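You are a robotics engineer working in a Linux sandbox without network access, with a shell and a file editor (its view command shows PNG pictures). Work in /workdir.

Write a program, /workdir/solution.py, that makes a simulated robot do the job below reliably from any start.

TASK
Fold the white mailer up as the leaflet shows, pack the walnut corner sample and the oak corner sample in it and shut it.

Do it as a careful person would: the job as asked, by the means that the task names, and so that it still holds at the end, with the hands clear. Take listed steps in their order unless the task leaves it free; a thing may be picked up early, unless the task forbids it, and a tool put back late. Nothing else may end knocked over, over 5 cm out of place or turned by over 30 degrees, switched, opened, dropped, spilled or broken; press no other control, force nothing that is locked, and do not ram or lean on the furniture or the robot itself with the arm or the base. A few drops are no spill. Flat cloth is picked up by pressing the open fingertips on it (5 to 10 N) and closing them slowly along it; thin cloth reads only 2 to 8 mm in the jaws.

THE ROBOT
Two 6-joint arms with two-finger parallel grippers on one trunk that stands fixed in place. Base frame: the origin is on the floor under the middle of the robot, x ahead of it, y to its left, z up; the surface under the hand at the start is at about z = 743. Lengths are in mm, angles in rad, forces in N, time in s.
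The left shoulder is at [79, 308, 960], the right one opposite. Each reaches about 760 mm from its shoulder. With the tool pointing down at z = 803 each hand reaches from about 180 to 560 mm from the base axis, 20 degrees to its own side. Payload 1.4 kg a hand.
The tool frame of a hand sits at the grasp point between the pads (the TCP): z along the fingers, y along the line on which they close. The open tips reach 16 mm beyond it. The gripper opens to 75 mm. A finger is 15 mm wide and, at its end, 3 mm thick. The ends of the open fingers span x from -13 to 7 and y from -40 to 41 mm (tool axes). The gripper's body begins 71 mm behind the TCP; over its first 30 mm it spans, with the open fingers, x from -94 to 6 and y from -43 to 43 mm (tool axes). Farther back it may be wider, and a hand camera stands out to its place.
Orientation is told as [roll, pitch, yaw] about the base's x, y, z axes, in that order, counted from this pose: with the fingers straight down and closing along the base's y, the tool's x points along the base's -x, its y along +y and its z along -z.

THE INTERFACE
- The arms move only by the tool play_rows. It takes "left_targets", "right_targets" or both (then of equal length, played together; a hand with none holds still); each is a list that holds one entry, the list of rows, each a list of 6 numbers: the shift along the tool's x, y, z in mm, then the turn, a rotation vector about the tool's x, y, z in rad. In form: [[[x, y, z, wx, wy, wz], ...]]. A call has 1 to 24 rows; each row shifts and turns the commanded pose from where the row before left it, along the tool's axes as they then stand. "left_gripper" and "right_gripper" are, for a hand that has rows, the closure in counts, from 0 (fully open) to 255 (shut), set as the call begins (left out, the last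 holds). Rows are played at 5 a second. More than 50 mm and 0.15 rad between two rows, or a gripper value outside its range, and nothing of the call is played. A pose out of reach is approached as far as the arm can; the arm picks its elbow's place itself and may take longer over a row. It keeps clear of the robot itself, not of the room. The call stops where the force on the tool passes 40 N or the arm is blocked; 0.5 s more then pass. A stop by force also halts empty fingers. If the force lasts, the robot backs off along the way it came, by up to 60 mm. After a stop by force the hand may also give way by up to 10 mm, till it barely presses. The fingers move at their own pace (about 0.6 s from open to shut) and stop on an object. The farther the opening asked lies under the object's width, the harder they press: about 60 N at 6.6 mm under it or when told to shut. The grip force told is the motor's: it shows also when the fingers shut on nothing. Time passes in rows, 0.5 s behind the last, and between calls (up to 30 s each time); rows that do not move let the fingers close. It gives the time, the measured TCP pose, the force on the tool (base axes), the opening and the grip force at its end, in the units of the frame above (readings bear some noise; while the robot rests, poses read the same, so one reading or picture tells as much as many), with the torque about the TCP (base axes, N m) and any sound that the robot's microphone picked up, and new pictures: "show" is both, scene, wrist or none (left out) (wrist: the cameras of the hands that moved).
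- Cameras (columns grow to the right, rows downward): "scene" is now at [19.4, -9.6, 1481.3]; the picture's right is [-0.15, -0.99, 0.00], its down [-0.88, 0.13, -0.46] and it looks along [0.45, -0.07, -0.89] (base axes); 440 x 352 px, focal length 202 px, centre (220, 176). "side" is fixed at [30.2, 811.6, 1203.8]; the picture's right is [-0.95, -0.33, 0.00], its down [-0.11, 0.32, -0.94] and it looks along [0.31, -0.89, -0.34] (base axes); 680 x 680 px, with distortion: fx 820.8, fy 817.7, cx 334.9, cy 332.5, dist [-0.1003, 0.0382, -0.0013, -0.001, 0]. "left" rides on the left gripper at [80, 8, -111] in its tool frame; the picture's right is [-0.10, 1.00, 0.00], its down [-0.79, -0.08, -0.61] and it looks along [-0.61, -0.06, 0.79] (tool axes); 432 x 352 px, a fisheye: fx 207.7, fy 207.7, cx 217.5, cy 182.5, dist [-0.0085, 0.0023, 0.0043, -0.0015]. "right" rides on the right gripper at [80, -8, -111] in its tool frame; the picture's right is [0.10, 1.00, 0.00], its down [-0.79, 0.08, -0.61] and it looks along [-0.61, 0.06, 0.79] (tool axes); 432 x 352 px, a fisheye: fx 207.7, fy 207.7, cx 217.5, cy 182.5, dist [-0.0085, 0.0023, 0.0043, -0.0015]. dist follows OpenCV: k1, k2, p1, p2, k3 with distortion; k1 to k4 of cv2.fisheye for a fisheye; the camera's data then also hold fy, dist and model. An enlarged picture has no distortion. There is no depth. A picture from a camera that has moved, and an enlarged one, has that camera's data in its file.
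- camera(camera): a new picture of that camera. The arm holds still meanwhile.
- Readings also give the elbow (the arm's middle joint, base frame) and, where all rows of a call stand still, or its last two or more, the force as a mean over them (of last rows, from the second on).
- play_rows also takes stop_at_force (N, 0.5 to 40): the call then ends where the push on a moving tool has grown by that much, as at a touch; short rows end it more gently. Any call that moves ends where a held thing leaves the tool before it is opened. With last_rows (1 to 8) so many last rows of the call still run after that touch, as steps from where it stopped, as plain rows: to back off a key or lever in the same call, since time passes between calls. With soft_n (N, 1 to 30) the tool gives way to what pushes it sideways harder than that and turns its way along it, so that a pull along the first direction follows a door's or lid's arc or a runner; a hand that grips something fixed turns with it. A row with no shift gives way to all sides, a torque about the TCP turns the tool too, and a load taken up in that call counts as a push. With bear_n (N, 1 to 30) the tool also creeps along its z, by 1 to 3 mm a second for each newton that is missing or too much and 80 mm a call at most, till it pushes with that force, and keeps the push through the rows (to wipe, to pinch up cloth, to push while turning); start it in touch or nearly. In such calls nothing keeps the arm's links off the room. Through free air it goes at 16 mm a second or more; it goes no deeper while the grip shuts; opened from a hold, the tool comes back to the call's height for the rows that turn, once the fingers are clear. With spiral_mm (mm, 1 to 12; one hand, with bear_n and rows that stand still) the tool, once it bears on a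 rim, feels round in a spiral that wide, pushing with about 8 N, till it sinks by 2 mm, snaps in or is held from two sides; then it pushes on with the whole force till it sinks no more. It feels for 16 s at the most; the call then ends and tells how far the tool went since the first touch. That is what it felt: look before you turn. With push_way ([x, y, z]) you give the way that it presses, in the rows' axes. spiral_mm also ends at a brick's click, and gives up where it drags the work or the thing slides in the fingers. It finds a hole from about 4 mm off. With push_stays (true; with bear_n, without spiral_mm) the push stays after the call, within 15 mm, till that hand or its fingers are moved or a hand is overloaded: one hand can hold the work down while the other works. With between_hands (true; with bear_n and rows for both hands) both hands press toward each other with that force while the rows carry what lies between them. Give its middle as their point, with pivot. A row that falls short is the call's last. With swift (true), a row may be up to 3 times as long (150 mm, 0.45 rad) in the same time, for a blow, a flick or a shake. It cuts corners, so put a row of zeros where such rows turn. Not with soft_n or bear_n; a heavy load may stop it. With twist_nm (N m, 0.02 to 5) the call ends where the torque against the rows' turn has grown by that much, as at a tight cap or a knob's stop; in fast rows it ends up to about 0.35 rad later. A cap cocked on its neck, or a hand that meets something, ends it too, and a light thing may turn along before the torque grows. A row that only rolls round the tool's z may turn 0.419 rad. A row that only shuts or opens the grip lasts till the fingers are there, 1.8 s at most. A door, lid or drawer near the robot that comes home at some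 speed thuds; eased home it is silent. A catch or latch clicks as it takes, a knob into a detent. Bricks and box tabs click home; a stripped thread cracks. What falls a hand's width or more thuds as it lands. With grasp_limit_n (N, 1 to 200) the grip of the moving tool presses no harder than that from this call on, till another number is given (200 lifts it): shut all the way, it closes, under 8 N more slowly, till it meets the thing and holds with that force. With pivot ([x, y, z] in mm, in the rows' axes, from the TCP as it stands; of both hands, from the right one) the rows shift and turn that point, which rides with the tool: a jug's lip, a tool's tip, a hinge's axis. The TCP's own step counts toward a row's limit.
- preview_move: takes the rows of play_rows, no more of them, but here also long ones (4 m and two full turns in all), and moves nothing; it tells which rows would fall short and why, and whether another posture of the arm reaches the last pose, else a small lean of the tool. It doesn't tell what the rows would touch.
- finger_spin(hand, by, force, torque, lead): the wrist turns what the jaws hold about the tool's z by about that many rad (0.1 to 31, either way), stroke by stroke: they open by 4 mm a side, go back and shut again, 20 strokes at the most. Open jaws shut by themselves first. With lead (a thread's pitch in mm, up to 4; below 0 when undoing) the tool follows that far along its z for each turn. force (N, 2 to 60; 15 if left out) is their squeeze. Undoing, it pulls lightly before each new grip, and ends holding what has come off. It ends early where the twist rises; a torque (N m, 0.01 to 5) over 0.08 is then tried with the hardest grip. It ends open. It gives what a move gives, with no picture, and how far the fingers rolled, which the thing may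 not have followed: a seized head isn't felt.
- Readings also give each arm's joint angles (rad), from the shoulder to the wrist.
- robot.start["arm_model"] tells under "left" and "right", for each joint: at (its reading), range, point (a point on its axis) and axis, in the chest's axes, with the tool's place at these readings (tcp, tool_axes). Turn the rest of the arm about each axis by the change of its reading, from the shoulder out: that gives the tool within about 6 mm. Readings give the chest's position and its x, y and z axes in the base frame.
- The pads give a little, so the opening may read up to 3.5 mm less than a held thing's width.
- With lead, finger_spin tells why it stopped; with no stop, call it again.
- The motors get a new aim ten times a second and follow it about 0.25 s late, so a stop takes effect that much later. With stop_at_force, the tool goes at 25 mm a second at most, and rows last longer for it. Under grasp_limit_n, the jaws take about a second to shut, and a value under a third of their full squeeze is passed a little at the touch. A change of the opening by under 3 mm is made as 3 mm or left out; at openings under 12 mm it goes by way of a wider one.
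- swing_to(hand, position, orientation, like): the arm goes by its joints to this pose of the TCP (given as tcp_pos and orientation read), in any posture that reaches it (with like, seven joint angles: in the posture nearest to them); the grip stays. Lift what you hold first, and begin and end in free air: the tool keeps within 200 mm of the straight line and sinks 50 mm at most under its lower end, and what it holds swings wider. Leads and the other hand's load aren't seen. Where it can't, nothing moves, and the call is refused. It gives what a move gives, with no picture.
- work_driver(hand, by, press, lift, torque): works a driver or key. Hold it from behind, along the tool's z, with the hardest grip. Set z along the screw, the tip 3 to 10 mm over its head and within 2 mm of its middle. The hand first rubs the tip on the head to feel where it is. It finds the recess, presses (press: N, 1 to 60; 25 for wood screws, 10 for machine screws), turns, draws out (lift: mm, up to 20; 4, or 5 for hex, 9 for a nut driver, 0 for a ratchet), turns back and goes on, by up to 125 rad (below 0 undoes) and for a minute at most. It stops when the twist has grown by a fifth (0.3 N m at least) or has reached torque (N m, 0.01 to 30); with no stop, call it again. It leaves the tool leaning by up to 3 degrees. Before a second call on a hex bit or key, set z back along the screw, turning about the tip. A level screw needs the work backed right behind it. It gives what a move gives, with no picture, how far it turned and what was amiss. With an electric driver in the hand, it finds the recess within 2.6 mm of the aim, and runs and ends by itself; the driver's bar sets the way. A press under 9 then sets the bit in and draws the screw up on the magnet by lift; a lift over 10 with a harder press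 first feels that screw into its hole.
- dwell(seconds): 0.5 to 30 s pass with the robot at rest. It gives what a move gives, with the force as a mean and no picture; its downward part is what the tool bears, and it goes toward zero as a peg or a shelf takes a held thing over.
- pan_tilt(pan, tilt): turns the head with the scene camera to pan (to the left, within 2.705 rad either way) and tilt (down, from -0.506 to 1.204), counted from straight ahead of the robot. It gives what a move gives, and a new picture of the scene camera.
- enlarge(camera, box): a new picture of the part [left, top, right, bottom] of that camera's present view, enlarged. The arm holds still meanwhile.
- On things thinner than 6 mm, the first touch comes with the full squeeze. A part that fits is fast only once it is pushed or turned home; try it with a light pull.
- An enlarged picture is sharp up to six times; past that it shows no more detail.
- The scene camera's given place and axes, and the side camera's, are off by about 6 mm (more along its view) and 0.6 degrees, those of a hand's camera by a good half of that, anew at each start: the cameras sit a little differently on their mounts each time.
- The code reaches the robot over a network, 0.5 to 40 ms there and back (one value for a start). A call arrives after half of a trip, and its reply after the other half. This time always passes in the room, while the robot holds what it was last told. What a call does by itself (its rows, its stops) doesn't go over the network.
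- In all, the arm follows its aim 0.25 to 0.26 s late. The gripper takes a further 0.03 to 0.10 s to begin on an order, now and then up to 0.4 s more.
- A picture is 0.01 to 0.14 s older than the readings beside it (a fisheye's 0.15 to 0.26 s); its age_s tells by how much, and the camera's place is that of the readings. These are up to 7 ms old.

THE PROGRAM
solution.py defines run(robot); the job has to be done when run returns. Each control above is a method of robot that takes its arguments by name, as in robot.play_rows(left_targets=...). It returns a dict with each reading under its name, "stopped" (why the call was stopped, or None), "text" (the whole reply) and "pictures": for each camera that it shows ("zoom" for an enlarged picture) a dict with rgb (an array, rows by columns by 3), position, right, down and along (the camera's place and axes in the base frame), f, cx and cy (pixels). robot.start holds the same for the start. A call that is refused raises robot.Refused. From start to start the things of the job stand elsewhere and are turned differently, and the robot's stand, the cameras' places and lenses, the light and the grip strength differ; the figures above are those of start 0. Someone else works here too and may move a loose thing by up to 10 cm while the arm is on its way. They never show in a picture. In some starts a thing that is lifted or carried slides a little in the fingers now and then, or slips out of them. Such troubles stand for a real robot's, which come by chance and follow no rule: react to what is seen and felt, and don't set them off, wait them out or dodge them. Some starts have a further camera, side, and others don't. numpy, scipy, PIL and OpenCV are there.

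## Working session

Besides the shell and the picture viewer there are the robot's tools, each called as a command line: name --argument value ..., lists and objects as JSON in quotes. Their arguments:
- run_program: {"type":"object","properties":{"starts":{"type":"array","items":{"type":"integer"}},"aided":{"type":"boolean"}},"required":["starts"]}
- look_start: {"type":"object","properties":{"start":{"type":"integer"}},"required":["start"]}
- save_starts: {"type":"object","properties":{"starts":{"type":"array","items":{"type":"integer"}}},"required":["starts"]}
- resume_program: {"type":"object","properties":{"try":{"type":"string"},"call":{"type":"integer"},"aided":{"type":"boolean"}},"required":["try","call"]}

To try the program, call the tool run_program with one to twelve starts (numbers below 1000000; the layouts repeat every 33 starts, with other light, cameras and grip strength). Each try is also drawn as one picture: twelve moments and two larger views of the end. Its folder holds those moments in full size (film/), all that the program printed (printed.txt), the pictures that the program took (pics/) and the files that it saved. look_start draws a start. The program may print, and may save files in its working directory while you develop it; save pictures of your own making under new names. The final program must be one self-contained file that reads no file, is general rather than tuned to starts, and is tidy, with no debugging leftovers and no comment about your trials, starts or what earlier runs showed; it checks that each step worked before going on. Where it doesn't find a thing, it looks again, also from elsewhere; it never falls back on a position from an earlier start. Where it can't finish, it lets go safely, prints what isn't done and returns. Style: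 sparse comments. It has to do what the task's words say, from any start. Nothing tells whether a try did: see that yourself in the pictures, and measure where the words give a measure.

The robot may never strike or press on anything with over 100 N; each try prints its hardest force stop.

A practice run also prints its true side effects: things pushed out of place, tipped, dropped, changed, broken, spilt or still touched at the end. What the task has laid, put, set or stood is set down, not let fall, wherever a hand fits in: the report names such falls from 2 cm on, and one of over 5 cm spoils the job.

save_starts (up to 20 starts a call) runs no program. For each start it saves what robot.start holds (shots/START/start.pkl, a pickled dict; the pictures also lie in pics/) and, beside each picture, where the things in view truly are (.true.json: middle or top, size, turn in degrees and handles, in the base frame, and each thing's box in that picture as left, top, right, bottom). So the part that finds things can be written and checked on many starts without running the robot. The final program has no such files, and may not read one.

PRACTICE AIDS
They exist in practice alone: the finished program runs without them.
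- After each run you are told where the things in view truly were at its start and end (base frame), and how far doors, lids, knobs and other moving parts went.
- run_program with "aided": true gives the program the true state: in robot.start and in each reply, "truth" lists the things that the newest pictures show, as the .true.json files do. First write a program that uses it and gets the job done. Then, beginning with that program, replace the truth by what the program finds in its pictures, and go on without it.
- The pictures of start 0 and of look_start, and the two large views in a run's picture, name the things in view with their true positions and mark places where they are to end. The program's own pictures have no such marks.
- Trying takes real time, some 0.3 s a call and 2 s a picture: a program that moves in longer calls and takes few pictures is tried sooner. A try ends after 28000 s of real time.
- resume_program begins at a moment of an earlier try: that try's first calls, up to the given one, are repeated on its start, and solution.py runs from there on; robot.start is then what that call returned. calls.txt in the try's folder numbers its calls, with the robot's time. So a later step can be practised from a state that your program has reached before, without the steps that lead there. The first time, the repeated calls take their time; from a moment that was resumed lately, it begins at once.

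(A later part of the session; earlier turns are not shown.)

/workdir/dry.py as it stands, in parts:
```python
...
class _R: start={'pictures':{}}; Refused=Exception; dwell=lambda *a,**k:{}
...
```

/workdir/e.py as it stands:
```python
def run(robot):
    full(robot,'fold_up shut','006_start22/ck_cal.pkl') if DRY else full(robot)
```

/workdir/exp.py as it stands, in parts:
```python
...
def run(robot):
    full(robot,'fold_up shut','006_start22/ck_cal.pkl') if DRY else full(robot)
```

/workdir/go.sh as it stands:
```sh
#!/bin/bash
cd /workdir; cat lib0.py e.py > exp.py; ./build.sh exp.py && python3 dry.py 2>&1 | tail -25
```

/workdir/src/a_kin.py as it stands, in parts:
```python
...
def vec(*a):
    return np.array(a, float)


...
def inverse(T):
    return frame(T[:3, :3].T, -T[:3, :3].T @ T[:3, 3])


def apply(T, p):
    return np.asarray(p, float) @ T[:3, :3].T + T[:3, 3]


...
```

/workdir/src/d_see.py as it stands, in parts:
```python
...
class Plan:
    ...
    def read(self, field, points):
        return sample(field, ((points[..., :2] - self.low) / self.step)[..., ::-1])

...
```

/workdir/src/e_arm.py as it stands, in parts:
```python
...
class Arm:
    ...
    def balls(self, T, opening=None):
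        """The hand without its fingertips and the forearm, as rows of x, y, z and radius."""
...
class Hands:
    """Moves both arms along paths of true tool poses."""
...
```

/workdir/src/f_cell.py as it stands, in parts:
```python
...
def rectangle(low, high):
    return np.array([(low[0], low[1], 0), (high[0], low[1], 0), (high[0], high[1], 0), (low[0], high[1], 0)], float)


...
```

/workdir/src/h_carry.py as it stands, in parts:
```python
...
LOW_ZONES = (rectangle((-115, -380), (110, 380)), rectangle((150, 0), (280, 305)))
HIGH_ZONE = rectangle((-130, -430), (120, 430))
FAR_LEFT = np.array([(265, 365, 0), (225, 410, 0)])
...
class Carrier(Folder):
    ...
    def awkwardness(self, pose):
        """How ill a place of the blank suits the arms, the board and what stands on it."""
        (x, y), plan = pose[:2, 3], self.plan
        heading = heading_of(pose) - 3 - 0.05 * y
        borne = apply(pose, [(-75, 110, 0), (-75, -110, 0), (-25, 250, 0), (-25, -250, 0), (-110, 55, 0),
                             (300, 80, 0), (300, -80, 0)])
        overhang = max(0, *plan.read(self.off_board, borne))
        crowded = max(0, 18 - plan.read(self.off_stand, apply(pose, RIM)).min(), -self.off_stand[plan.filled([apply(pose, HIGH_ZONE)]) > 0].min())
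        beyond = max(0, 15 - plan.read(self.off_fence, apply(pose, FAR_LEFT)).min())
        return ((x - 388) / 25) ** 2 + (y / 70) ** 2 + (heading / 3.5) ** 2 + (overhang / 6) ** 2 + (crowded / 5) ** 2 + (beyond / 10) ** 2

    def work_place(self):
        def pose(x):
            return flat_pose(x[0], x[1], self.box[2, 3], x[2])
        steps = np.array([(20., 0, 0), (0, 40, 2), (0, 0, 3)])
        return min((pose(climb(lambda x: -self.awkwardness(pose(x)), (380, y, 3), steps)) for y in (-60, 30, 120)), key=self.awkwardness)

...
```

View /workdir/m.png

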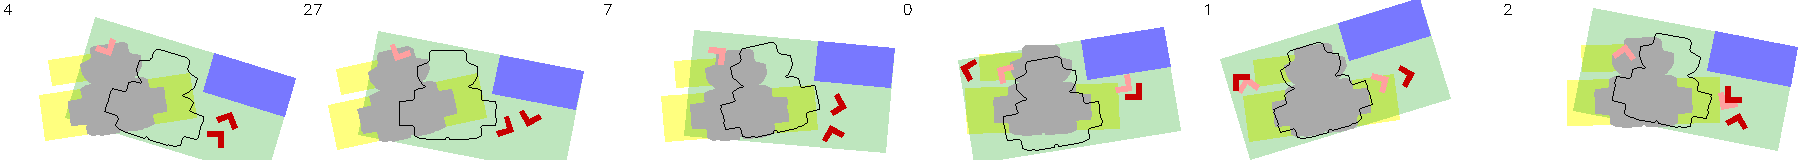

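```bash
cd /workdir && ls shots/4/pics shots/27/pics && python3 -c "
from PIL import Image
import glob
ims=[]
for k in (4,27,7):
    f=glob.glob(f'shots/{k}/pics/*scene.png')[0]; ims.append(Image.open(f).resize((660,528),Image.LANCZOS))
m=Image.new('RGB',(660*3,528))
for i,im in enumerate(ims): m.paste(im,(660*i,0))
m.save('m.png')
import pickle
r=pickle.load(open('lay.pkl','rb'))
for k in (4,27):
    for n,t in r[k].items():
        if 'mailer ' not in n: print(k,n,t.get('centre'),t.get('size'),t.get('yaw'))
"
```

```text
shots/27/pics:
000_left.json
000_left.png
000_left.true.json
000_right.json
000_right.png
000_right.true.json
000_scene.json
000_scene.png
000_scene.true.json
000_side.json
000_side.png
000_side.true.json

shots/4/pics:
000_left.json
000_left.png
000_left.true.json
000_right.json
000_right.png
000_right.true.json
000_scene.json
000_scene.png
000_scene.true.json
000_side.json
000_side.png
000_side.true.json
4 white mailer [352.0, -75.0, 760.0] [216.0, 133.0, 3.0] -107.0
4 walnut corner sample [695.0, 169.0, 768.0] [80.0, 80.0, 20.0] -17.0
4 oak corner sample [309.0, -437.0, 768.0] [80.0, 80.0, 20.0] 110.0
4 packing work board [432.0, -205.0, 754.0] [1060.0, 540.0, 9.0] -107.0
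4 shirt mount [521.0, 585.0, 757.0] [252.0, 292.0, 16.0] -104.0
27 white mailer [356.0, -41.0, 752.0] [216.0, 133.0, 3.0] -90.0
27 walnut corner sample [670.0, 195.0, 761.0] [80.0, 80.0, 20.0] -69.0
27 oak corner sample [292.0, -321.0, 761.0] [80.0, 80.0, 20.0] 17.0
27 packing work board [408.0, -158.0, 746.0] [1060.0, 540.0, 9.0] -101.0
```

View /workdir/m.png

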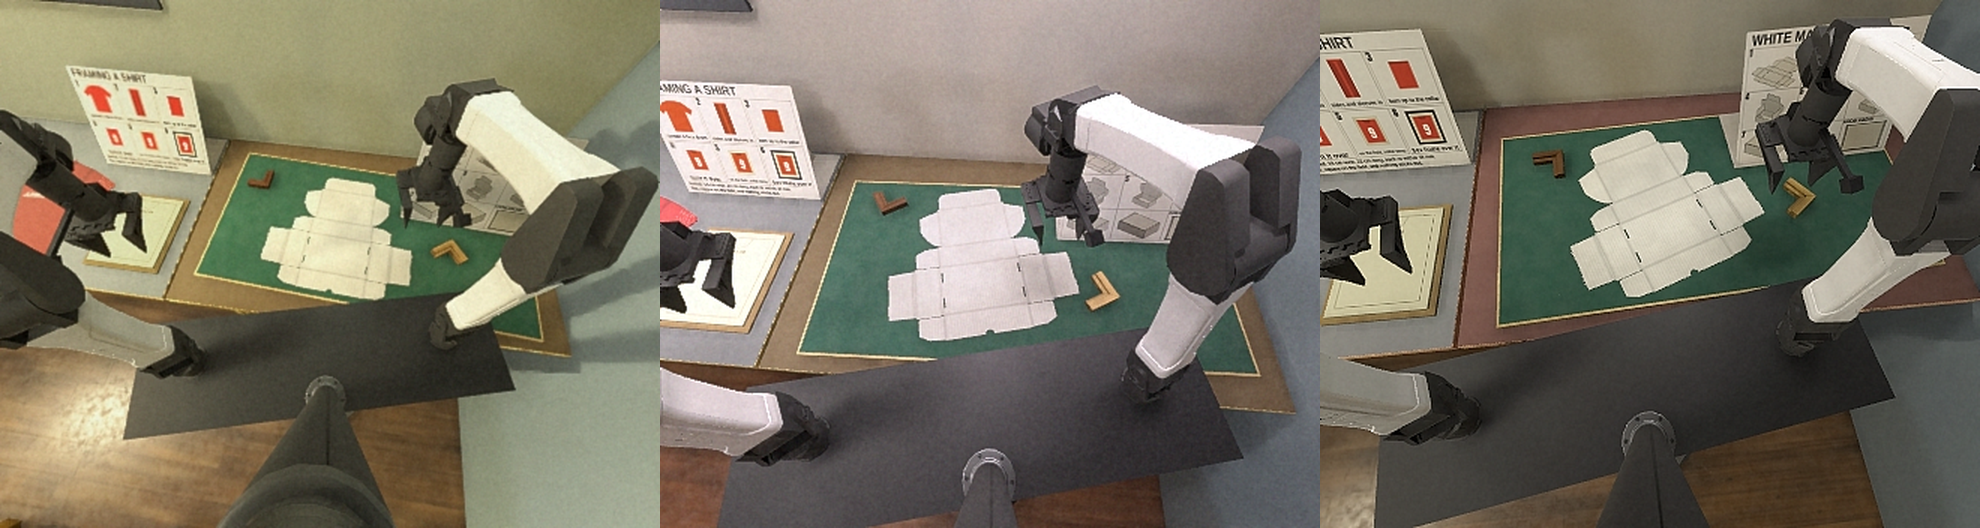

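```bash
cd /workdir && cat dry.py off.py && cat src/e_arm.py
```

```text
# dry run of solution.py: ideal arms, prints tight spots
import sys,traceback
src=open('/workdir/solution.py').read().replace("open('log.txt','w')","open('/dev/null','w')")
exec(compile(src,'/workdir/solution.py','exec'))
DRY=True
class _R: start={'pictures':{}}; Refused=Exception; dwell=lambda *a,**k:{}
LOG=lambda *a:print(*a) if a[0] in('CROWDED','TROUBLE') else None
SNAP=TRACK=CHECK=lambda *a,**k:None
TRUE=ANG=lambda *a,**k:''
def _send(s,poses,openings=None,**k):
    for h,P in poses.items():
        a=s.arms[h]; B=a.balls(a.pose_at(solve_joints(h,P[-1])[0])); d=(slab_distance(B[:,:3])-B[:,3]).min()
        if d<22: print('CMD slab %.0f'%d,h,[f'{f.name}:{f.lineno}' for f in traceback.extract_stack()[1:-3]])
    for h,P in poses.items(): a=s.arms[h]; a.command=P[-1]; a.joints=a.links=a.aim.copy()
    for h,o in (openings or {}).items(): s.arms[h].opening=o if o!=35 else 60
    return {'left_grasp_force':0,'right_grasp_force':0,'text':'','stopped':None}
Hands.send=_send; Hands.settle=lambda *a,**k:None
_re=Hands.reachable; _seen=[]
def re_(s,h,T):
    P=_re(s,h,T); _seen.append((h,deg(turn_vector((inverse(T)@P)[:3,:3])),P)); return P
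Hands.reachable=re_
_move=Hands.move
def mv(s,*a,**k):
    _seen.clear(); g0={h:s.arms[h].goal for h in SIDE}; out=_move(s,*a,**k)
    P={h:[T for g,_,T in _seen if g==h] for h in SIDE}; n=max(map(len,P.values()))
    g=min(gap(*[s.arms[h].balls(P[h][i] if P[h] else g0[h]) for h in SIDE]) for i in range(n))
    h,w,T=max(_seen,key=lambda x:np.linalg.norm(x[1]))
    if np.linalg.norm(w)>4 or g<30: print('TIGHT',[f'{f.name}:{f.lineno}' for f in traceback.extract_stack()[1:-1]][-3:],h,'relax',w.round(),'gap %.0f'%g,apply(inverse(s.box)@T,TIP).round())
    return out
Hands.move=mv
run(_R()); print('dry ok')
# offline bench: python3 -i / exec(open('off.py').read())
import glob,os
_src=''.join(open(f).read() for f in sorted(glob.glob('/workdir/src/[a-y]_*.py')))+open('/workdir/dev.py').read().replace("open('log.txt','w')","__import__('sys').stdout")+open('/workdir/lib0.py').read()
exec(compile(_src,'src','exec'))
class _R: start={}; Refused=Exception
b=start(_R()); b.box=flat_pose(400,0,b.box[2,3],0)
for a in b.arms.values(): a.opening=0
STICTION = vec(5.5, 24, 15, 12, 14, 12) / 1000
BACKLASH = vec(2.9, 1.5, 0.7, 1.6, 2.1, 1.5) / 1000
SAG = vec(0, 0, 0, 3.5, 2, 0) / 1000
STIFFNESS = vec(80, 80, 80, 10, 10, 10) * 1000
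# Spread of the base's shift and turn, the joints' zeros, and the camera's shift and turn (mm, mrad).
SPREAD = vec(15, 15, 15, 12, 12, 12, 10, 15, 15, 60, 60, 60, 3, 3, 3, 5, 5, 5)
TIP = vec(0, 0, 16)
NO_PUSH = np.zeros(3)
SLAB = (vec(-200, -470, 822), vec(160, 470, 895))


def slab_distance(points):
    return np.linalg.norm(np.maximum(0, np.maximum(SLAB[0] - points, points - SLAB[1])), axis=-1)


def gap(a, b):
    """Least distance between two sets of balls."""
    return (np.linalg.norm(a[:, None, :3] - b[None, :, :3], axis=2) - a[:, None, 3] - b[None, :, 3]).min()


def span(A, B):
    D = inverse(A) @ B
    return max(np.linalg.norm(apply(D, TIP) - TIP), 130 * np.linalg.norm(turn_vector(D[:3, :3])))


def divided(path, step):
    return [blend(A, B, t, TIP) for A, B in zip(path, path[1:])
            for t in np.linspace(0, 1, 2 + int(span(A, B) / step))[1:]]


def fell_short(reply):
    return any(float(mm) > 1.5 or float(angle) > 0.08
               for mm, angle in re.findall(r'short by ([\d.]+) mm and ([\d.]+) rad', reply['text']))


def hand_skin(opening):
    """Points on the fingers and on the palm, in the tool's axes."""
    points = [(x, y, z) for x in np.linspace(-94, 8, 9) for y in np.linspace(-43, 43, 8) for z in (-69, -86)]
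    for back in range(0, 81, 10):
        thick, wide = np.interp(back, (0, 30, 75), (2.3, 7.5, 28)), np.interp(back, (0, 55), (7, 57))
        points += [(x, s * (opening / 2 + y), 16 - back) for x in np.linspace(-wide, 6, 2 + back // 15)
                   for y in (0, thick) for s in (1, -1)]
    return np.array(points)


class Arm:
    """One arm: its readings, its calibration and the aim that it was last given."""

    def __init__(self, hand, reading):
        self.hand = hand
        self.errors = np.zeros(18)
        self.command = self.pose_in(reading)
        self.mount = None
        self.read(reading)
        self.aim, self.lead, self.push = self.joints.copy(), np.zeros(6), NO_PUSH
        self.point, self.way, self.friction = TIP, np.zeros(6), np.array([STICTION, STICTION])

    def pose_in(self, reading):
        R = Rotation.from_euler('xyz', reading[self.hand + '_orientation']).as_matrix() @ DOWN
        return frame(R, reading[self.hand + '_tcp_pos'])

    def read(self, reading):
        self.raw = self.pose_in(reading)
        self.joints = solve_joints(self.hand, self.raw)[0]
        self.opening = reading[self.hand + '_opening']
        self.force = vec(*reading[self.hand + '_force'])
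        self.lag = solve_joints(self.hand, self.command)[0] - self.joints
        self.links = self.joints - BACKLASH * np.clip(1.5 * self.lag / STICTION, -1, 1)

    def base(self, errors):
        shoulder = vec(60, 300 * SIDE[self.hand], 960)
        return nudge(frame(None, shoulder), errors[:6]) @ frame(None, -shoulder)

    def sag(self, j):
        T, points, axes = chain(self.hand, j)
        lever = np.sum(np.cross(apply(T, (-44, 0, -110)) - points, -EZ) * axes, 1)
        return SAG * np.tanh(lever / 15)

    def pose_at(self, j, errors=None):
        errors = self.errors if errors is None else errors
        return self.base(errors) @ forward(self.hand, j + errors[6:12] / 1000 + self.sag(j))

    def joints_for(self, T):
        j, margin = solve_joints(self.hand, inverse(self.base(self.errors)) @ T)
        j = j - self.errors[6:12] / 1000
        j = j - self.sag(j)
        return j, min((j - LOW).min(), (HIGH - j).min(), margin + 0.15)

    @property
    def pose(self):
        return self.pose_at(self.links)

    @property
    def goal(self):
        return self.pose_at(self.aim)

    @property
    def camera(self):
        return nudge(self.pose @ self.mount, self.errors[12:])

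    def balls(self, T, opening=None):
        """The hand without its fingertips and the forearm, as rows of x, y, z and radius."""
        wide = max(33., (self.opening if opening is None else opening) / 2 + 12)
        hand = [(x, y, -76, 12) for x in (-6, -44, -82) for y in (-wide, 0, wide)]
        hand += [(-44, 0, -120, 34), (-44, 0, -166, 38), (40, 0, -115, 8), (87, 0, -115, 20)]
        hand = np.array(hand, float)
        _, joints, axes = chain(self.hand, self.joints_for(T)[0] + self.errors[6:12] / 1000)
        arm = [joints[4] + 58 * axes[4]] + [joints[3] + t * (joints[2] - joints[3]) for t in np.linspace(0, 1, 6)]
        return np.r_[np.c_[apply(T, hand[:, :3]), hand[:, 3]], np.c_[apply(self.base(self.errors), arm), [38] * 7]]

    def parts(self):
        """The arm as it stands, as sets of balls whose hulls cover it."""
        skin, balls = hand_skin(self.opening), self.balls(self.pose)
        hand = np.c_[apply(self.pose, skin), np.zeros(len(skin))]
        joints = np.c_[apply(self.base(self.errors), chain(self.hand, self.joints)[1]), [48] * 6]
        fingers = [hand[(skin[:, 2] > -68) & (s * skin[:, 1] >= 0)] for s in (1, -1)]
        rod = np.c_[balls[[9, 12], :3], (8, 8)]
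        return fingers + [hand[skin[:, 2] < -68], rod, balls[12:13], balls[9:11], balls[[10, 13]], balls[[10, 14]],
                          joints[1:3], joints[2:4]]

    def calibrate(self, views):
        """views: link angles with the camera pose that was seen there. Returns each view's miss in mm."""
        def misses(errors):
            out = []
            for j, camera in views:
                T = self.pose_at(j, errors)
                D = inverse(T) @ camera @ inverse(nudge(self.mount, errors[12:]))
                out.append(np.r_[D[:3, 3], 200 * turn_vector(D[:3, :3])])
            return np.array(out)
        for loss in ('soft_l1', 'cauchy'):
            self.errors = least_squares(lambda e: np.r_[misses(e).ravel() / 0.7, e / SPREAD], self.errors,
                                        loss=loss, f_scale=3, x_scale=SPREAD, max_nfev=20).x
        return np.linalg.norm(misses(self.errors), axis=1)

    def commanded(self):
        """The pose to ask for so that the soft joints reach the aim and give the push."""
        T, points, axes = chain(self.hand, self.aim)
        torque = np.cross(axes, apply(T, self.point) - points) @ self.push
        return forward(self.hand, np.clip(self.aim + self.lead + torque / STIFFNESS, LOW + 0.005, HIGH - 0.005))

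    def sliding_lag(self, way):
        return np.where(way > 0, self.friction[0], -self.friction[1])

    def step_to(self, T, push):
        j = self.joints_for(T)[0]
        d = j - self.aim
        full = self.sliding_lag(d) + np.sign(d) * BACKLASH
        self.lead += (full - self.lead) * np.minimum(np.abs(d) / 0.003, 1)
        self.aim, self.push = j, push
        self.way = np.where(np.abs(d) > 0.003, np.sign(d), 0)
        return self.commanded()

    def learn_friction(self):
        for row, way in enumerate((1, -1)):
            seen = np.clip(way * self.lag, 0.2 * STICTION, 1.7 * STICTION)
            self.friction[row] += 0.4 * (seen - self.friction[row]) * (self.way == way)

    def trim(self):
        """Moves the few joints that bring the fingertip home best, and lets the others stick."""
        T, points, axes = chain(self.hand, self.joints)
        J = np.cross(axes, apply(T, TIP) - points).T
        miss = apply(self.goal, TIP) - apply(self.pose, TIP)
        options = []
        for n in (1, 2, 3):
            for used in map(list, itertools.combinations(range(5), n)):
                d = np.zeros(6)
                d[used] = np.linalg.solve(J[:, used].T @ J[:, used] + 900 * np.eye(n), J[:, used].T @ miss)
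                doubt = np.where(d * self.way > 0, 0.002, 0.003)[used] * np.linalg.norm(J[:, used], axis=0)
                skew = 60 * axes.T @ (self.links + d - self.aim)
                options.append((np.sum((J @ d - miss) ** 2) + np.sum(doubt ** 2) + np.sum(skew ** 2), d))
        d = min(options, key=lambda o: o[0])[1]
        lag = np.sign(d) * np.maximum(np.abs(self.sliding_lag(d)), np.minimum(np.sign(d) * self.lag, 2 * STICTION))
        self.lead, self.way = self.joints + d + lag - self.aim, np.sign(d)
        return self.commanded()


class Hands:
    """Moves both arms along paths of true tool poses."""

    def __init__(self, robot):
        self.robot = robot
        self.arms = {hand: Arm(hand, robot.start) for hand in SIDE}
        self.heard = ''
        self.carrying = False
        self.table = 750.

    def clearance(self, hand, T, opening=None):
        balls = self.arms[hand].balls(T, opening)
        return vec((slab_distance(balls[:, :3]) - balls[:, 3]).min() - 22, (balls[:, 2] - balls[:, 3]).min() - self.table)

    def room(self, hand, T, opening=None):
        """How far (about mm) a pose is from the joints' limits, the robot's body and the board."""
        return min(200 * self.arms[hand].joints_for(T)[1] - 6, *self.clearance(hand, T, opening))

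    def reachable(self, hand, T):
        """The pose itself, or the nearest one that the arm can take with its working point in the same place."""
        arm = self.arms[hand]
        if self.room(hand, T) > 2:
            return T

        def misses(j):
            P = arm.pose_at(j)
            D = inverse(T) @ P
            return np.r_[3 * (apply(D, arm.point) - arm.point), turn_vector(D[:3, :3]) * (30, 15, 30),
                         np.minimum(self.clearance(hand, P) - 4, 0)]
        low, high = LOW + 0.045, HIGH - 0.045
        fits = [least_squares(misses, np.clip(j, low + 0.01, high - 0.01), bounds=(low, high), max_nfev=25, ftol=1e-3)
                for j in (arm.joints_for(T)[0], arm.aim)]
        best = min(fits, key=lambda fit: fit.cost)
        RELAXED(self, hand, T, arm.pose_at(best.x))
        if best.cost > 60 and not DRY:
            raise Trouble(f'a place is out of the {hand} hand\'s reach')
        return arm.pose_at(best.x)

    def take(self, reply):
        if 'left_tcp_pos' in reply:
            for arm in self.arms.values():
                arm.read(reply)
        self.heard += ' '.join(line for line in reply['text'].split('\n') if 'click' in line or 'thud' in line)
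        return reply

    def within_row_limits(self, poses):
        fine = {hand: [self.arms[hand].command] for hand in poses}
        for group in zip(*poses.values()):
            starts = [fine[hand][-1] for hand in poses]
            steps = [inverse(A) @ B for A, B in zip(starts, group)]
            n = 1 + int(max(max(np.linalg.norm(D[:3, 3]) / 48, np.linalg.norm(turn_vector(D[:3, :3])) / 0.145)
                            for D in steps))
            for hand, A, B in zip(poses, starts, group):
                fine[hand] += [blend(A, B, (i + 1) / n, np.zeros(3)) for i in range(n)]
        return fine

    def send(self, poses, openings=None, **options):
        for hand, mm in (openings or {}).items():
            options[hand + '_gripper'] = int(np.clip(round(255 * (1 - mm / 75)), 0, 255))
        while True:
            fine = self.within_row_limits(poses)
            for hand, path in fine.items():
                steps = [inverse(A) @ B for A, B in zip(path, path[1:25])]
                options[hand + '_targets'] = [[np.r_[D[:3, 3], turn_vector(D[:3, :3])].tolist() for D in steps]]
            reply = self.robot.play_rows(**options)
            stop, done = reply['stopped'] or '', len(steps)
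            wanted = {hand: [arm.command] for hand, arm in self.arms.items()}
            for hand, arm in self.arms.items():
                arm.command = arm.pose_in(reply) if stop else fine[hand][done] if hand in fine else arm.command
            self.take(reply)
            # Card that only brushes both fingers counts as held, and its leaving ends the call.
            if 'left the tool' in stop and not self.carrying:
                done = min(done, max(1, int(re.search(r'row (\d+)', stop + ' row 1').group(1)) - 1))
                left = {hand: path[done:done + 1] + path[done:] for hand, path in fine.items()}
                poses = {hand: left.get(hand) or wanted[hand] * max(map(len, left.values())) for hand in SIDE}
            elif stop or fell_short(reply):
                for arm in self.arms.values():
                    arm.aim, arm.lead, arm.push = arm.joints.copy(), np.zeros(6), NO_PUSH
                raise Trouble('a move was cut short')
            else:
                poses = {hand: path[done + 1:] for hand, path in fine.items()}
                if not any(poses.values()):
                    return reply

    def move(self, paths, speed=60., pushes=None, openings=None, **options):
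        """paths: for each hand a pose or equally many poses. pushes: the force to reach, at the end or at each pose."""
        pushes = pushes or {}
        paths = {h: [self.arms[h].goal] + (list(p) if np.ndim(p) == 3 else [p]) for h, p in paths.items()}
        count = max([2] + [len(p) for p in paths.values()])
        for hand in {**(openings or {}), **pushes}:
            paths.setdefault(hand, [self.arms[hand].goal] * count)
        marks = []
        for k in range(count - 1):
            length = max(span(p[k], p[k + 1]) for p in paths.values())
            n = max(int(np.ceil(length / (speed / 5) - 0.01)), 3 if pushes and count == 2 else 1)
            marks += [(k, (i + 1) / n) for i in range(n)]
        poses = {}
        for hand, p in paths.items():
            arm = self.arms[hand]
            path = [self.reachable(hand, blend(p[k], p[k + 1], t, TIP)) for k, t in marks]
            push = np.asarray(pushes.get(hand, arm.push), float)
            push = np.r_[[arm.push], push] if push.ndim == 2 else np.linspace(arm.push, push, count)
            poses[hand] = [arm.step_to(T, (1 - t) * push[k] + t * push[k + 1]) for T, (k, t) in zip(path, marks)]
        return self.send(poses, openings, **options)

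    def settle(self, *hands, within=1.5, tries=4):
        """In free air: brings the fingertips to their aim."""
        self.send({h: [self.arms[h].command] for h in hands})
        for _ in range(tries):
            for h in hands:
                self.arms[h].learn_friction()
            hands = [h for h in hands if self.miss(h) > within]
            if not hands:
                break
            self.send({h: [self.arms[h].trim()] * 2 for h in hands})

    def miss(self, hand):
        arm = self.arms[hand]
        return np.linalg.norm(apply(arm.pose, TIP) - apply(arm.goal, TIP))

    def grip(self, openings, **options):
        return self.send({h: [self.arms[h].command] * 2 for h in openings}, openings, **options)

    def obstacles(self):
        return np.zeros((1, 3))

    def crowding(self, hand, poses, opening, things):
        """How much a path comes too near to the things, the other arm and the arm's own limits."""
        arm, other = self.arms[hand], self.arms[OTHER[hand]]
        skin, beside, total = hand_skin(opening), other.balls(other.goal), 0.
        for T in poses:
            balls = arm.balls(T, opening)
            body = np.r_[np.c_[apply(T, skin), np.zeros(len(skin))], balls[9:]]
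            free = (things.query(body[:, :3], distance_upper_bound=60)[0] - body[:, 3]).min()
            total += max(0, 14 - free) ** 2 + max(0, 32 - gap(balls, beside)) ** 2 + 4 * max(0, 4 - self.room(hand, T, opening)) ** 2
        return total

    def travel(self, hand, B, over=0., opening=None, speed=200.):
        """Through free air: up to the height `over`, across by the clearest of several detours, and down."""
        arm, things = self.arms[hand], cKDTree(self.obstacles())
        A, opening = arm.goal, arm.opening if opening is None else opening
        B = self.reachable(hand, B)
        A1, B1 = (self.reachable(hand, shifted(T, EZ * max(0., over - apply(T, TIP)[2]))) for T in (A, B))
        detours = itertools.product((0, -30, -70, 40), SIDE[hand] * vec(0, 60, 140), (0, 40, 100))
        options = []
        for detour in sorted(detours, key=np.linalg.norm):
            A2, B2 = shifted(A1, detour), shifted(B1, detour)
            ja, jb = arm.joints_for(A2)[0], arm.joints_for(B2)[0]
            across = []
            for t in np.linspace(0, 1, 7):
                T = arm.pose_at(ja + t * (jb - ja))
                straight = frame(T[:3, :3], (1 - t) * A2[:3, 3] + t * B2[:3, 3])
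                across.append(straight if arm.joints_for(straight)[1] > 0 else T)
            for path in ([A1, *across[1:-1], B1], [A1, *across, B1]):
                cost = self.crowding(hand, divided(path, 18), min(opening, arm.opening), things)
                options.append((cost + 0.3 * np.linalg.norm(detour), path))
            if min(cost for cost, _ in options) < 0.3 * np.linalg.norm(detour) + 10:
                break
        cost, path = min(options, key=lambda o: o[0])
        if cost > 150: LOG('CROWDED', hand, cost, [f.name for f in traceback.extract_stack()[-4:-1]])
        if span(A, A1) > 1:
            self.move({hand: A1}, speed / 2)
        narrower = {hand: opening} if opening < arm.opening - 3 else None
        self.move({hand: path[1:]}, speed, openings=narrower, grasp_limit_n=200)
        if opening > arm.opening + 3:
            self.grip({hand: opening})
        if span(B1, B) > 1:
            self.move({hand: B}, speed / 2)
```

```bash
cd /workdir && cat > t5.py <<'E'
src=open('dry.py').read().replace("run(_R()); print('dry ok')","")
exec(src)
REC=[]
_mv=Hands.move
def mv2(s,*a,**k):
    out=_mv(s,*a,**k); st=[f.name for f in traceback.extract_stack()]
    if 'travel' in st[-2:]: items=_seen[-1:]
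    else: items=_seen
    if 'rest' in st: return out
    for h,_,T in items:
        B=s.arms[h].balls(T); B[:,:3]=apply(inverse(s.box),B[:,:3]); REC.append((h,B,[x for x in st[4:-1] if x not in('<lambda>','until')]))
    return out
Hands.move=mv2
LOG=lambda *a:None
run(_R())
for y0 in range(-150,-520,-30):
    best=(-999,)
    for h,B,st in REC:
        m=B[:,1]-B[:,3]<y0
        if h=='right' and m.any():
            v=B[m,0]+1.1*B[m,3]-B[m,2]/2; i=v.argmax(); best=max(best,(round(v[i]),str(B[m][i].round()),st))
    print(y0,*best)
for y0 in range(250,520,30):
    best=(-999,)
    for h,B,st in REC:
        m=B[:,1]+B[:,3]>y0
        if h=='left' and m.any():
            v=B[m,0]+1.1*B[m,3]-B[m,2]/2; i=v.argmax(); best=max(best,(round(v[i]),str(B[m][i].round()),st))
    print(y0,*best)
E
python3 t5.py | grep -v TIGHT
```

```text
CMD slab 21 left ['run:1960', 'full:1955', 'fold_up:1746', 'until:1596', 'loosen_front:1659', 'pry_front:1084', 'pry:1063', 'mv2:6']
CMD slab 21 left ['run:1960', 'full:1955', 'fold_up:1746', 'until:1596', 'loosen_front:1659', 'pry_front:1084']
-150 116 [ 172. -316.  196.   38.] ['turn_wing', 'fold_wing']
-180 116 [ 172. -316.  196.   38.] ['turn_wing', 'fold_wing']
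-210 116 [ 172. -316.  196.   38.] ['turn_wing', 'fold_wing']
-240 116 [ 172. -316.  196.   38.] ['turn_wing', 'fold_wing']
-270 116 [ 172. -316.  196.   38.] ['turn_wing', 'fold_wing']
-300 116 [ 172. -316.  196.   38.] ['turn_wing', 'fold_wing']
-330 116 [ 172. -316.  196.   38.] ['turn_wing', 'fold_wing']
-360 112 [ 172. -327.  202.   38.] ['turn_wing', 'fold_wing']
-390 101 [ 169. -361.  220.   38.] ['turn_wing', 'fold_wing', 'reach', 'travel']
-420 52 [  51. -408.   80.   38.] ['lock_right', 'lift_side', 'raise_side', 'stroke']
-450 52 [  50. -419.   78.   38.] ['lock_right', 'lift_side', 'raise_side', 'stroke']
-480 -999
-510 -999
250 264 [262. 282.  22.  12.] ['raise_back', 'slip_under_lid', 'reach', 'travel']
280 264 [262. 282.  22.  12.] ['raise_back', 'slip_under_lid', 'reach', 'travel']
310 261 [273. 337. 107.  38.] ['raise_back', 'slip_under_lid', 'reach', 'travel']
340 261 [273. 337. 107.  38.] ['raise_back', 'slip_under_lid', 'reach', 'travel']
370 261 [273. 337. 107.  38.] ['raise_back', 'slip_under_lid', 'reach', 'travel']
400 223 [235. 374. 108.  38.] ['raise_back', 'fold_back']
430 52 [ 51. 417.  83.  38.] ['lock_left', 'lift_side', 'raise_side', 'stroke']
460 52 [ 50. 428.  80.  38.] ['lock_left', 'lift_side', 'raise_side', 'stroke']
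490 -999
```

```bash
cd /workdir && python3 - <<'E'
p='src/h_carry.py'; s=open(p).read()
s=s.replace("HIGH_ZONE = rectangle((-130, -430), (120, 430))","HIGH_ZONE = np.array([(-130, 0, 0), (-130, -460, 0), (55, -460, 0), (103, -400, 0), (118, -365, 0), (118, 0, 0)])")
s=s.replace("(-25, 250, 0), (-25, -250, 0)","(-25, 262, 0), (-25, -262, 0)")
open(p,'w').write(s)
E
timeout 500 python3 t4.py "[4,27,7,0,1,2]" | cut -c1-150; ./go.sh
```

```text
4 5s goal [348 0] -3 6 25; slide 12 12 [1 1 0]; RELAXED R [-15 1 1] ['<lambda>', 'slide', 'reach', 'travel']; pack 1 90 R 25; pack 0 270 L -164; shift
27 8s goal [330 -50] -4 8 106; shift R [ 292 -321] [ 285 -485] 44; shift L [670 195] [570 295] 41; slide 4 4 [-1 1 0]; pack 0 180 L 25; RELAXED L [0 7
7 4s goal [372 15] 6 1 224; shift L [641 115] [410 -46] 32; shift R [410 -46] [ 255 -440] 35; slide 14 14 [-1 1 0]; pack 0 180 R 25; pack 1 0 R 25
0 6s goal [380 -15] 2 0 16; shift R [ 503 -417] [ 465 -470] 46; shift L [552 163] [570 340] 43; slide 8 8 [-1 1 0]; pack 0 180 L 25; pack 1 0 R 25
1 6s goal [385 90] 8 2 9; shift R [ 506 -196] [ 540 -320] 46; shift L [482 456] [510 490] 45; slide 4 4 [-1 1 0]; pack 0 180 L 25; pack 1 0 R 25
2 2s goal [420 -15] 2 2 12; shift R [643 77] [ 285 -485] 32; slide 13 13 [1 1 0]; pack 0 90 R 25; pack 1 270 R 25
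CMD slab 21 left ['run:1960', 'full:1955', 'fold_up:1746', 'until:1596', 'loosen_front:1659', 'pry_front:1084', 'pry:1063']
CMD slab 21 left ['run:1960', 'full:1955', 'fold_up:1746', 'until:1596', 'loosen_front:1659', 'pry_front:1084']
CROWDED left 803.9591544375661 ['lock_right', 'press', 'reach']
CROWDED left 274.64086318866885 ['back_lid', 'press', 'reach']
CROWDED right 604.3869126568478 ['back_lid', 'press', 'reach']
dry ok
```

```bash
cd /workdir && python3 - <<'E'
p='src/h_carry.py'; s=open(p).read()
old=s[s.index("        return ((x - 388) / 25) ** 2"):s.index("    def work_place")]
new="""        ills = vec(x - 388, max(0, 355 - x), y, heading, overhang, crowded, beyond)
        return np.sum((ills / (25, 7, 70, 3.5, 6, 5, 10)) ** 2)

"""
s=s.replace(old,new)
open(p,'w').write(s)
E
timeout 500 python3 t4.py "[4,27]" | cut -c1-150; ./go.sh | tail -1
```

```text
4 7s goal [358 0] -4 6 25; shift L [695 169] [410 -22] 31; shift R [ 309 -437] [ 90 -590] 46; shift R [410 -22] [ 285 -440] 37; slide 11 11 [1 1 0]; R
27 5s goal [355 -25] -6 8 106; shift R [ 292 -321] [ 285 -470] 45; shift L [670 195] [555 310] 40; slide 4 4 [-1 1 0]; pack 0 270 L 25; pack 1 90 R 25
dry ok
```

run_program --starts '[0,1,2]' --aided true

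```text
start 0: the program ran to its end; ended at 436 s after 280 calls; force stops 0; side effects: none; picture: runs/096_start0/film.png
truly, at the start (base frame, mm): white mailer middle [316.0, -66.0, 754.0], turned -81.0 degrees; walnut corner sample middle [552.0, 163.0, 762.0], turned -167.0 degrees; white mailer inside top [320.0, -66.0, 755.0], turned -81.0 degrees; oak corner sample middle [503.0, -417.0, 762.0], turned 8.0 degrees; white mailer right outer wall middle [338.0, -205.0, 754.0], turned to 0.0 degrees (shut 90.0, open 0.0); white mailer right wall top middle [343.0, -239.0, 754.0], turned to -0.0 degrees (shut 90.0, open 0.0); white mailer right inner wall middle [348.0, -273.0, 754.0], turned to -0.0 degrees (shut 90.0, open 0.0); white mailer right front ear middle [241.0, -214.0, 754.0], turned to -0.0 degrees (shut 90.0, open 0.0); white mailer right back ear middle [433.0, -185.0, 754.0], turned to 0.0 degrees (shut 90.0, open 0.0); packing work board middle [445.0, -148.0, 748.0], turned -81.0 degrees; white mailer front wall middle [220.0, -81.0, 754.0], turned to 0.0 degrees (shut 90.0, open 0.0); white mailer back wall middle [413.0, -51.0, 754.0], turned to 0.0 degrees (shut 90.0, open 0.0); shirt mount middle [265.0, 592.0, 751.0], turned -84.0 degrees; white mailer right lid wing middle [529.0, -156.0, 754.0], turned to 0.0 degrees (shut 90.0, open 0.0); white mailer lid middle [509.0, -37.0, 754.0], turned to -0.0 degrees (shut 90.0, open 0.0); white mailer left inner wall middle [285.0, 140.0, 754.0], turned to -0.0 degrees (shut 90.0, open 0.0)
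truly, at the end (base frame, mm): white mailer middle [363.0, -18.0, 754.0], turned -90.0 degrees; walnut corner sample middle [543.0, 338.0, 762.0], turned -151.0 degrees; white mailer inside top [367.0, -18.0, 755.0], turned -90.0 degrees; oak corner sample middle [464.0, -479.0, 762.0], turned 1.0 degrees; white mailer left front ear middle [265.0, 117.0, 754.0], turned to 0.0 degrees (shut 90.0, open 0.0); white mailer front wall middle [265.0, -18.0, 754.0], turned to 0.0 degrees (shut 90.0, open 0.0); white mailer left outer wall middle [362.0, 122.0, 754.0], turned to 0.0 degrees (shut 90.0, open 0.0); white mailer left wall top middle [362.0, 157.0, 754.0], turned to 0.8 degrees (shut 90.0, open 0.0); white mailer left inner wall middle [361.0, 191.0, 762.0], turned to 13.4 degrees (shut 90.0, open 0.0); white mailer left back ear middle [459.0, 118.0, 754.0], turned to 0.0 degrees (shut 90.0, open 0.0); white mailer back wall middle [461.0, -17.0, 754.0], turned to -0.0 degrees (shut 90.0, open 0.0); white mailer right front ear middle [267.0, -153.0, 754.0], turned to 0.0 degrees (shut 90.0, open 0.0); white mailer right outer wall middle [364.0, -158.0, 754.0], turned to 0.0 degrees (shut 90.0, open 0.0); white mailer right wall top middle [364.0, -193.0, 754.0], turned to -0.3 degrees (shut 90.0, open 0.0); packing work board middle [445.0, -148.0, 748.0], turned -81.0 degrees; white mailer right back ear middle [460.0, -152.0, 754.0], turned to 0.0 degrees (shut 90.0, open 0.0)
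truly, parts that move: white mailer right outer wall turns from 90 (shut) to 0 (open) degrees: 0 at the start, -0.1 to 0 on the way, 0 at the end; white mailer right wall top turns from 90 (shut) to 0 (open) degrees: -0 at the start, -0.5 to 0.4 on the way, -0.3 at the end; white mailer right inner wall turns from 90 (shut) to 0 (open) degrees: -0 at the start, -0.1 to 44.1 on the way, 17.2 at the end; white mailer right front ear turns from 90 (shut) to 0 (open) degrees: -0 at the start, -0 to -0 on the way, 0 at the end; white mailer right back ear turns from 90 (shut) to 0 (open) degrees: 0 at the start, 0 to 0 on the way, 0 at the end; white mailer front wall turns from 90 (shut) to 0 (open) degrees: 0 at the start, -0.2 to 0 on the way, 0 at the end; white mailer back wall turns from 90 (shut) to 0 (open) degrees: 0 at the start, 0 to 0 on the way, -0 at the end; white mailer right lid wing turns from 90 (shut) to 0 (open) degrees: 0 at the start, 0 to 0 on the way, 0 at the end

start 1: the program ran to its end; ended at 102 s after 55 calls; force stops 0; side effects: none; picture: runs/096_start1/film.png
truly, at the start (base frame, mm): white mailer middle [389.0, 83.0, 760.0], turned -73.0 degrees; walnut corner sample middle [482.0, 456.0, 768.0], turned 146.0 degrees; white mailer inside top [393.0, 84.0, 761.0], turned -73.0 degrees; oak corner sample middle [506.0, -196.0, 768.0], turned 76.0 degrees; shirt mount middle [212.0, 703.0, 757.0], turned -76.0 degrees; white mailer left inner wall middle [329.0, 283.0, 760.0], turned to -0.0 degrees (shut 90.0, open 0.0); white mailer left wall top middle [339.0, 250.0, 760.0], turned to -0.0 degrees (shut 90.0, open 0.0); white mailer left outer wall middle [349.0, 217.0, 760.0], turned to 0.0 degrees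 (shut 90.0, open 0.0); white mailer left front ear middle [258.0, 184.0, 760.0], turned to -0.0 degrees (shut 90.0, open 0.0); white mailer left back ear middle [443.0, 239.0, 760.0], turned to 0.0 degrees (shut 90.0, open 0.0); white mailer right inner wall middle [449.0, -118.0, 760.0], turned to -0.0 degrees (shut 90.0, open 0.0); white mailer right front ear middle [335.0, -74.0, 760.0], turned to -0.0 degrees (shut 90.0, open 0.0); white mailer right wall top middle [439.0, -85.0, 760.0], turned to -0.0 degrees (shut 90.0, open 0.0)
truly, at the end (base frame, mm): white mailer middle [389.0, 83.0, 760.0], turned -73.0 degrees; walnut corner sample middle [482.0, 456.0, 768.0], turned 146.0 degrees; white mailer inside top [393.0, 84.0, 761.0], turned -73.0 degrees; oak corner sample middle [506.0, -196.0, 768.0], turned 76.0 degrees; shirt mount middle [212.0, 703.0, 757.0], turned -76.0 degrees; white mailer left inner wall middle [329.0, 283.0, 760.0], turned to -0.0 degrees (shut 90.0, open 0.0); white mailer left wall top middle [339.0, 250.0, 760.0], turned to -0.0 degrees (shut 90.0, open 0.0); white mailer right front ear middle [335.0, -74.0, 760.0], turned to -0.0 degrees (shut 90.0, open 0.0); white mailer left outer wall middle [349.0, 217.0, 760.0], turned to 0.0 degrees (shut 90.0, open 0.0); white mailer right inner wall middle [449.0, -118.0, 760.0], turned to -0.0 degrees (shut 90.0, open 0.0); white mailer left front ear middle [258.0, 184.0, 760.0], turned to -0.0 degrees (shut 90.0, open 0.0); white mailer left back ear middle [443.0, 239.0, 760.0], turned to 0.0 degrees (shut 90.0, open 0.0); white mailer right wall top middle [439.0, -85.0, 760.0], turned to -0.0 degrees (shut 90.0, open 0.0); white mailer right outer wall middle [429.0, -52.0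, 760.0], turned to 0.0 degrees (shut 90.0, open 0.0)
truly, parts that move: white mailer left inner wall turns from 90 (shut) to 0 (open) degrees: -0 at the start, -0 to -0 on the way, -0 at the end; white mailer left wall top turns from 90 (shut) to 0 (open) degrees: -0 at the start, -0 to -0 on the way, -0 at the end; white mailer left outer wall turns from 90 (shut) to 0 (open) degrees: 0 at the start, 0 to 0 on the way, 0 at the end; white mailer left front ear turns from 90 (shut) to 0 (open) degrees: -0 at the start, -0 to -0 on the way, -0 at the end; white mailer left back ear turns from 90 (shut) to 0 (open) degrees: 0 at the start, 0 to 0 on the way, 0 at the end; white mailer right inner wall turns from 90 (shut) to 0 (open) degrees: -0 at the start, -0 to -0 on the way, -0 at the end; white mailer right front ear turns from 90 (shut) to 0 (open) degrees: -0 at the start, -0 to -0 on the way, -0 at the end; white mailer right wall top turns from 90 (shut) to 0 (open) degrees: -0 at the start, -0 to -0 on the way, -0 at the end

start 2: the program ran to its end; ended at 52 s after 30 calls; force stops 0; side effects: none; picture: runs/096_start2/film.png
truly, at the start (base frame, mm): white mailer middle [434.0, -111.0, 746.0], turned -101.0 degrees; walnut corner sample middle [643.0, 77.0, 755.0], turned 129.0 degrees; white mailer inside top [438.0, -112.0, 748.0], turned -101.0 degrees; oak corner sample middle [422.0, -443.0, 755.0], turned -79.0 degrees; white mailer right front ear middle [313.0, -224.0, 746.0], turned to -0.0 degrees (shut 90.0, open 0.0); white mailer right outer wall middle [406.0, -248.0, 746.0], turned to 0.0 degrees (shut 90.0, open 0.0); white mailer right wall top middle [399.0, -282.0, 746.0], turned to -0.0 degrees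 (shut 90.0, open 0.0); white mailer right inner wall middle [393.0, -316.0, 746.0], turned to -0.0 degrees (shut 90.0, open 0.0); white mailer front wall middle [338.0, -91.0, 746.0], turned to 0.0 degrees (shut 90.0, open 0.0); white mailer right back ear middle [502.0, -262.0, 746.0], turned to 0.0 degrees (shut 90.0, open 0.0); shirt mount middle [490.0, 530.0, 744.0], turned -98.0 degrees; packing work board middle [527.0, -232.0, 740.0], turned -101.0 degrees; white mailer back wall middle [530.0, -130.0, 746.0], turned to 0.0 degrees (shut 90.0, open 0.0); white mailer left front ear middle [366.0, 41.0, 746.0], turned to -0.0 degrees (shut 90.0, open 0.0); white mailer right lid wing middle [602.0, -268.0, 746.0], turned to 0.0 degrees (shut 90.0, open 0.0); white mailer left outer wall middle [462.0, 26.0, 746.0], turned to 0.0 degrees (shut 90.0, open 0.0)
truly, at the end (base frame, mm): white mailer middle [434.0, -111.0, 746.0], turned -101.0 degrees; walnut corner sample middle [643.0, 77.0, 755.0], turned 129.0 degrees; white mailer inside top [438.0, -112.0, 748.0], turned -101.0 degrees; oak corner sample middle [422.0, -443.0, 755.0], turned -79.0 degrees; shirt mount middle [490.0, 530.0, 744.0], turned -98.0 degrees; white mailer right inner wall middle [393.0, -316.0, 746.0], turned to -0.0 degrees (shut 90.0, open 0.0); white mailer right wall top middle [399.0, -282.0, 746.0], turned to -0.0 degrees (shut 90.0, open 0.0); white mailer right front ear middle [313.0, -224.0, 746.0], turned to -0.0 degrees (shut 90.0, open 0.0); white mailer right outer wall middle [406.0, -248.0, 746.0], turned to 0.0 degrees (shut 90.0, open 0.0); mailer leaflet middle [632.0, -564.0, 877.0], turned -101.0 degrees; white mailer left front ear middle [366.0, 41.0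, 746.0], turned to -0.0 degrees (shut 90.0, open 0.0); white mailer left inner wall middle [476.0, 94.0, 746.0], turned to -0.0 degrees (shut 90.0, open 0.0)
truly, parts that move: white mailer right front ear turns from 90 (shut) to 0 (open) degrees: -0 at the start, -0 to -0 on the way, -0 at the end; white mailer right outer wall turns from 90 (shut) to 0 (open) degrees: 0 at the start, 0 to 0 on the way, 0 at the end; white mailer right wall top turns from 90 (shut) to 0 (open) degrees: -0 at the start, -0 to -0 on the way, -0 at the end; white mailer right inner wall turns from 90 (shut) to 0 (open) degrees: -0 at the start, -0 to -0 on the way, -0 at the end; white mailer front wall turns from 90 (shut) to 0 (open) degrees: 0 at the start, 0 to 0 on the way, 0 at the end; white mailer right back ear turns from 90 (shut) to 0 (open) degrees: 0 at the start, 0 to 0 on the way, 0 at the end; white mailer back wall turns from 90 (shut) to 0 (open) degrees: 0 at the start, 0 to 0 on the way, 0 at the end; white mailer left front ear turns from 90 (shut) to 0 (open) degrees: -0 at the start, -0 to -0 on the way, -0 at the end
```

```bash
cd /workdir && for k in 0 1 2; do echo == $k; cut -c1-200 runs/096_start$k/log.txt | head -60; done
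```

```text
== 0
[10] blank [314.2 -59.6 753.8] 8.6 0.85 261
[30] cal left [0.7 1.  0.8 0.9 1.1 1.  0.7 1.1 0.9 2.2] [ -0.4  11.   -0.8   1.  -15.    4.6   3.2  13.5   4.6  -3.9 -43.5  -0.1  -0.2  -0.5   5.4  -1.    3.3   2.6]
[51] cal right [0.3 0.9 0.6 1.2 1.4 1.1 0.7 0.9 0.8 0.8] [-12.4  -0.1   1.4  -3.1  -5.5 -10.3  -6.9   5.6   4.  -46.   52.1 110.9   2.8   3.8  -8.6   2.   -3.2  -2.9]
[54] sample [548.6 168.3 752.3] -167.0 0.74 0.96
[55] sample [ 500.8 -410.3  752.3] 7.75 0.68 0.98
[55] goal [375. -10.] 2.5 0.29 49.44
[55] STAGE put the samples aside
[55] shift right [ 500.8 -410.3] [ 465. -470.] 46.04
[60] sample [ 500.7 -409.3  752.3] 8.5 0.67 0.9
[63] picked 27.1 [-27.4  11.7  -0. ] 1.54
[81] sample [ 462.  -473.5  752.3] 0.75 0.68 0.97
[82] sample [548.6 168.3 752.3] -167.0 0.74 0.96
[82] STAGE put the samples aside
[82] shift left [548.6 168.3] [540. 340.] 45.73
[87] sample [550.1 168.1 752.3] -167.0 0.71 0.86
[90] picked 27.1 [ 11.7 -27.3  -0.1] 1.53
[105] sample [ 462.  -473.5  752.3] 0.0 0.68 0.98
[106] sample [539.3 343.  752.3] -150.0 0.65 0.96
[106] STAGE slide the mailer within reach
[106] slide 7 7 [-1.  1.  0.]
[106] RELAXED left [13. -0. -1.] ['<lambda>', 'slide', 'reach', 'travel']
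[114] RELAXED left [ 8. -0. -0.] ['until', '<lambda>', 'slide', 'move']
[117] slid [-3.6  0.1 -1.2] [-3.4 -0.2 -0.6]
[127] blank [360.5 -15.  752.9] 0.31 0.89 284
[147] cal left [1.7 1.1 1.3 0.6 0.7 0.8 0.6 1.2 0.6 0.6] [  0.   11.5  -4.3   1.8 -14.3   3.9   2.7   9.    0.9   3.  -43.1  -1.2  -0.1  -0.3   5.1  -1.1   3.8   3. ]
[168] cal right [0.6 1.4 0.9 1.  1.6 1.3 0.6 0.7 0.9 1. ] [-13.1   0.1  -0.7  -3.3  -6.5 -11.4  -7.6   5.8   0.5 -42.3  52.4 110.3   2.8   3.5  -8.6   1.5  -2.9  -2.7]
[171] look moved(0,0,-0) t0
[171] STAGE loosen the right side
[181] pry [ 0.   1.1 -1.4] 66.0 9.7
[187] look moved(1,3,-0) t0 Rtop=-0
[187] STAGE loosen the left side
[200] pry [-1.2  0.4 -2.8] 64.2 12.5
[206] look moved(0,1,-0) t0 Linner=13
[206] STAGE loosen the front wall
[215] TEXT left hand out of reach, approached as far as the arm can: row 3 (row 3: the arm would meet the robot's body; short by 8.0 mm and 0.035 rad)
[215] TROUBLE a move was cut short ['loosen_front:1660', 'pry_front:1084', 'pry:1063', 'move:708', '_spy_send:1942', 'send:683']
[223] look moved(0,0,-0) t0
[223] STAGE loosen the front wall
[234] TEXT left hand out of reach, approached as far as the arm can: row 3 (row 3: the arm would meet the robot's body; short by 9.0 mm and 0.035 rad)
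[234] TROUBLE a move was cut short ['loosen_front:1660', 'pry_front:1084', 'pry:1063', 'move:708', '_spy_send:1942', 'send:683']
[242] look moved(-0,0,-0) t0
[242] STAGE loosen the front wall
[254] TEXT left hand out of reach, approached as far as the arm can: row 3 (row 3: the arm would meet the robot's body; short by 8.0 mm and 0.035 rad)
[254] TROUBLE a move was cut short ['loosen_front:1660', 'pry_front:1084', 'pry:1063', 'move:708', '_spy_send:1942', 'send:683']
[262] look moved(0,0,-0) t0
[262] STAGE loosen the front wall
[275] pry [-9.5 -5.8 -0.5] 35.0 4.2
[280] look moved(-0,0,0) t0 front=0
[280] GAVE UP could not loosen the front wall
== 1
[10] blank [381.8  68.3 768.7] 15.94 0.78 289
[30] cal left [0.9 1.2 1.3 1.  1.2 1.1 0.7 1.1 0.8 1.2] [-17.1 -13.    8.7  -4.3 -15.5 -11.5  -7.7  15.1  -2.6 -48.5  31.2  27.1   1.    1.9  -5.5   1.6   0.2  -0.1]
[41] cal right [ 3.1  1.9 11.4 11.2  1.6] [ -29.3  -10.1    7.7    8.3    2.2   -8.2   -5.6   14.1    9.9 -127.9  -22.5  -38.8    1.4    4.4    1.7    0.9   -0.9   -2.2]
[49] blank [381.8  68.3 768.7] 15.94 0.91 288
[53] cal right [0.4 0.5] [-36.9  -8.4  -0.4   0.3  -5.8  -2.7  -1.9  -6.1  -4.2 -95.1 -22.6 -36.5  -2.5   2.2   1.9  -0.9  -3.8  -2.2]
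[55] GAVE UP the right hand's camera does not show the mailer
== 2
[10] blank [ 429.4 -120.6  759.1] -11.45 0.77 300
[14] cal left [0.7 0.8] [ -1.  -15.1   2.4  -0.1  -2.4  -2.1  -1.5  -2.3  -1.2  37.4  36.5 -28.4   3.    3.7   4.9   2.   -1.3  -2.4]
[23] blank [ 429.4 -120.6  759.1] -11.46 0.86 300
[29] cal left [0.7 1.  0.6] [  3.6  -7.    8.7   5.1  -7.  -10.8  -7.3  -0.8   0.4  31.4  35.9 -44.4   2.8  -0.4   8.6   1.8   1.7  -0.1]
[30] GAVE UP the left hand's camera does not show the mailer
```

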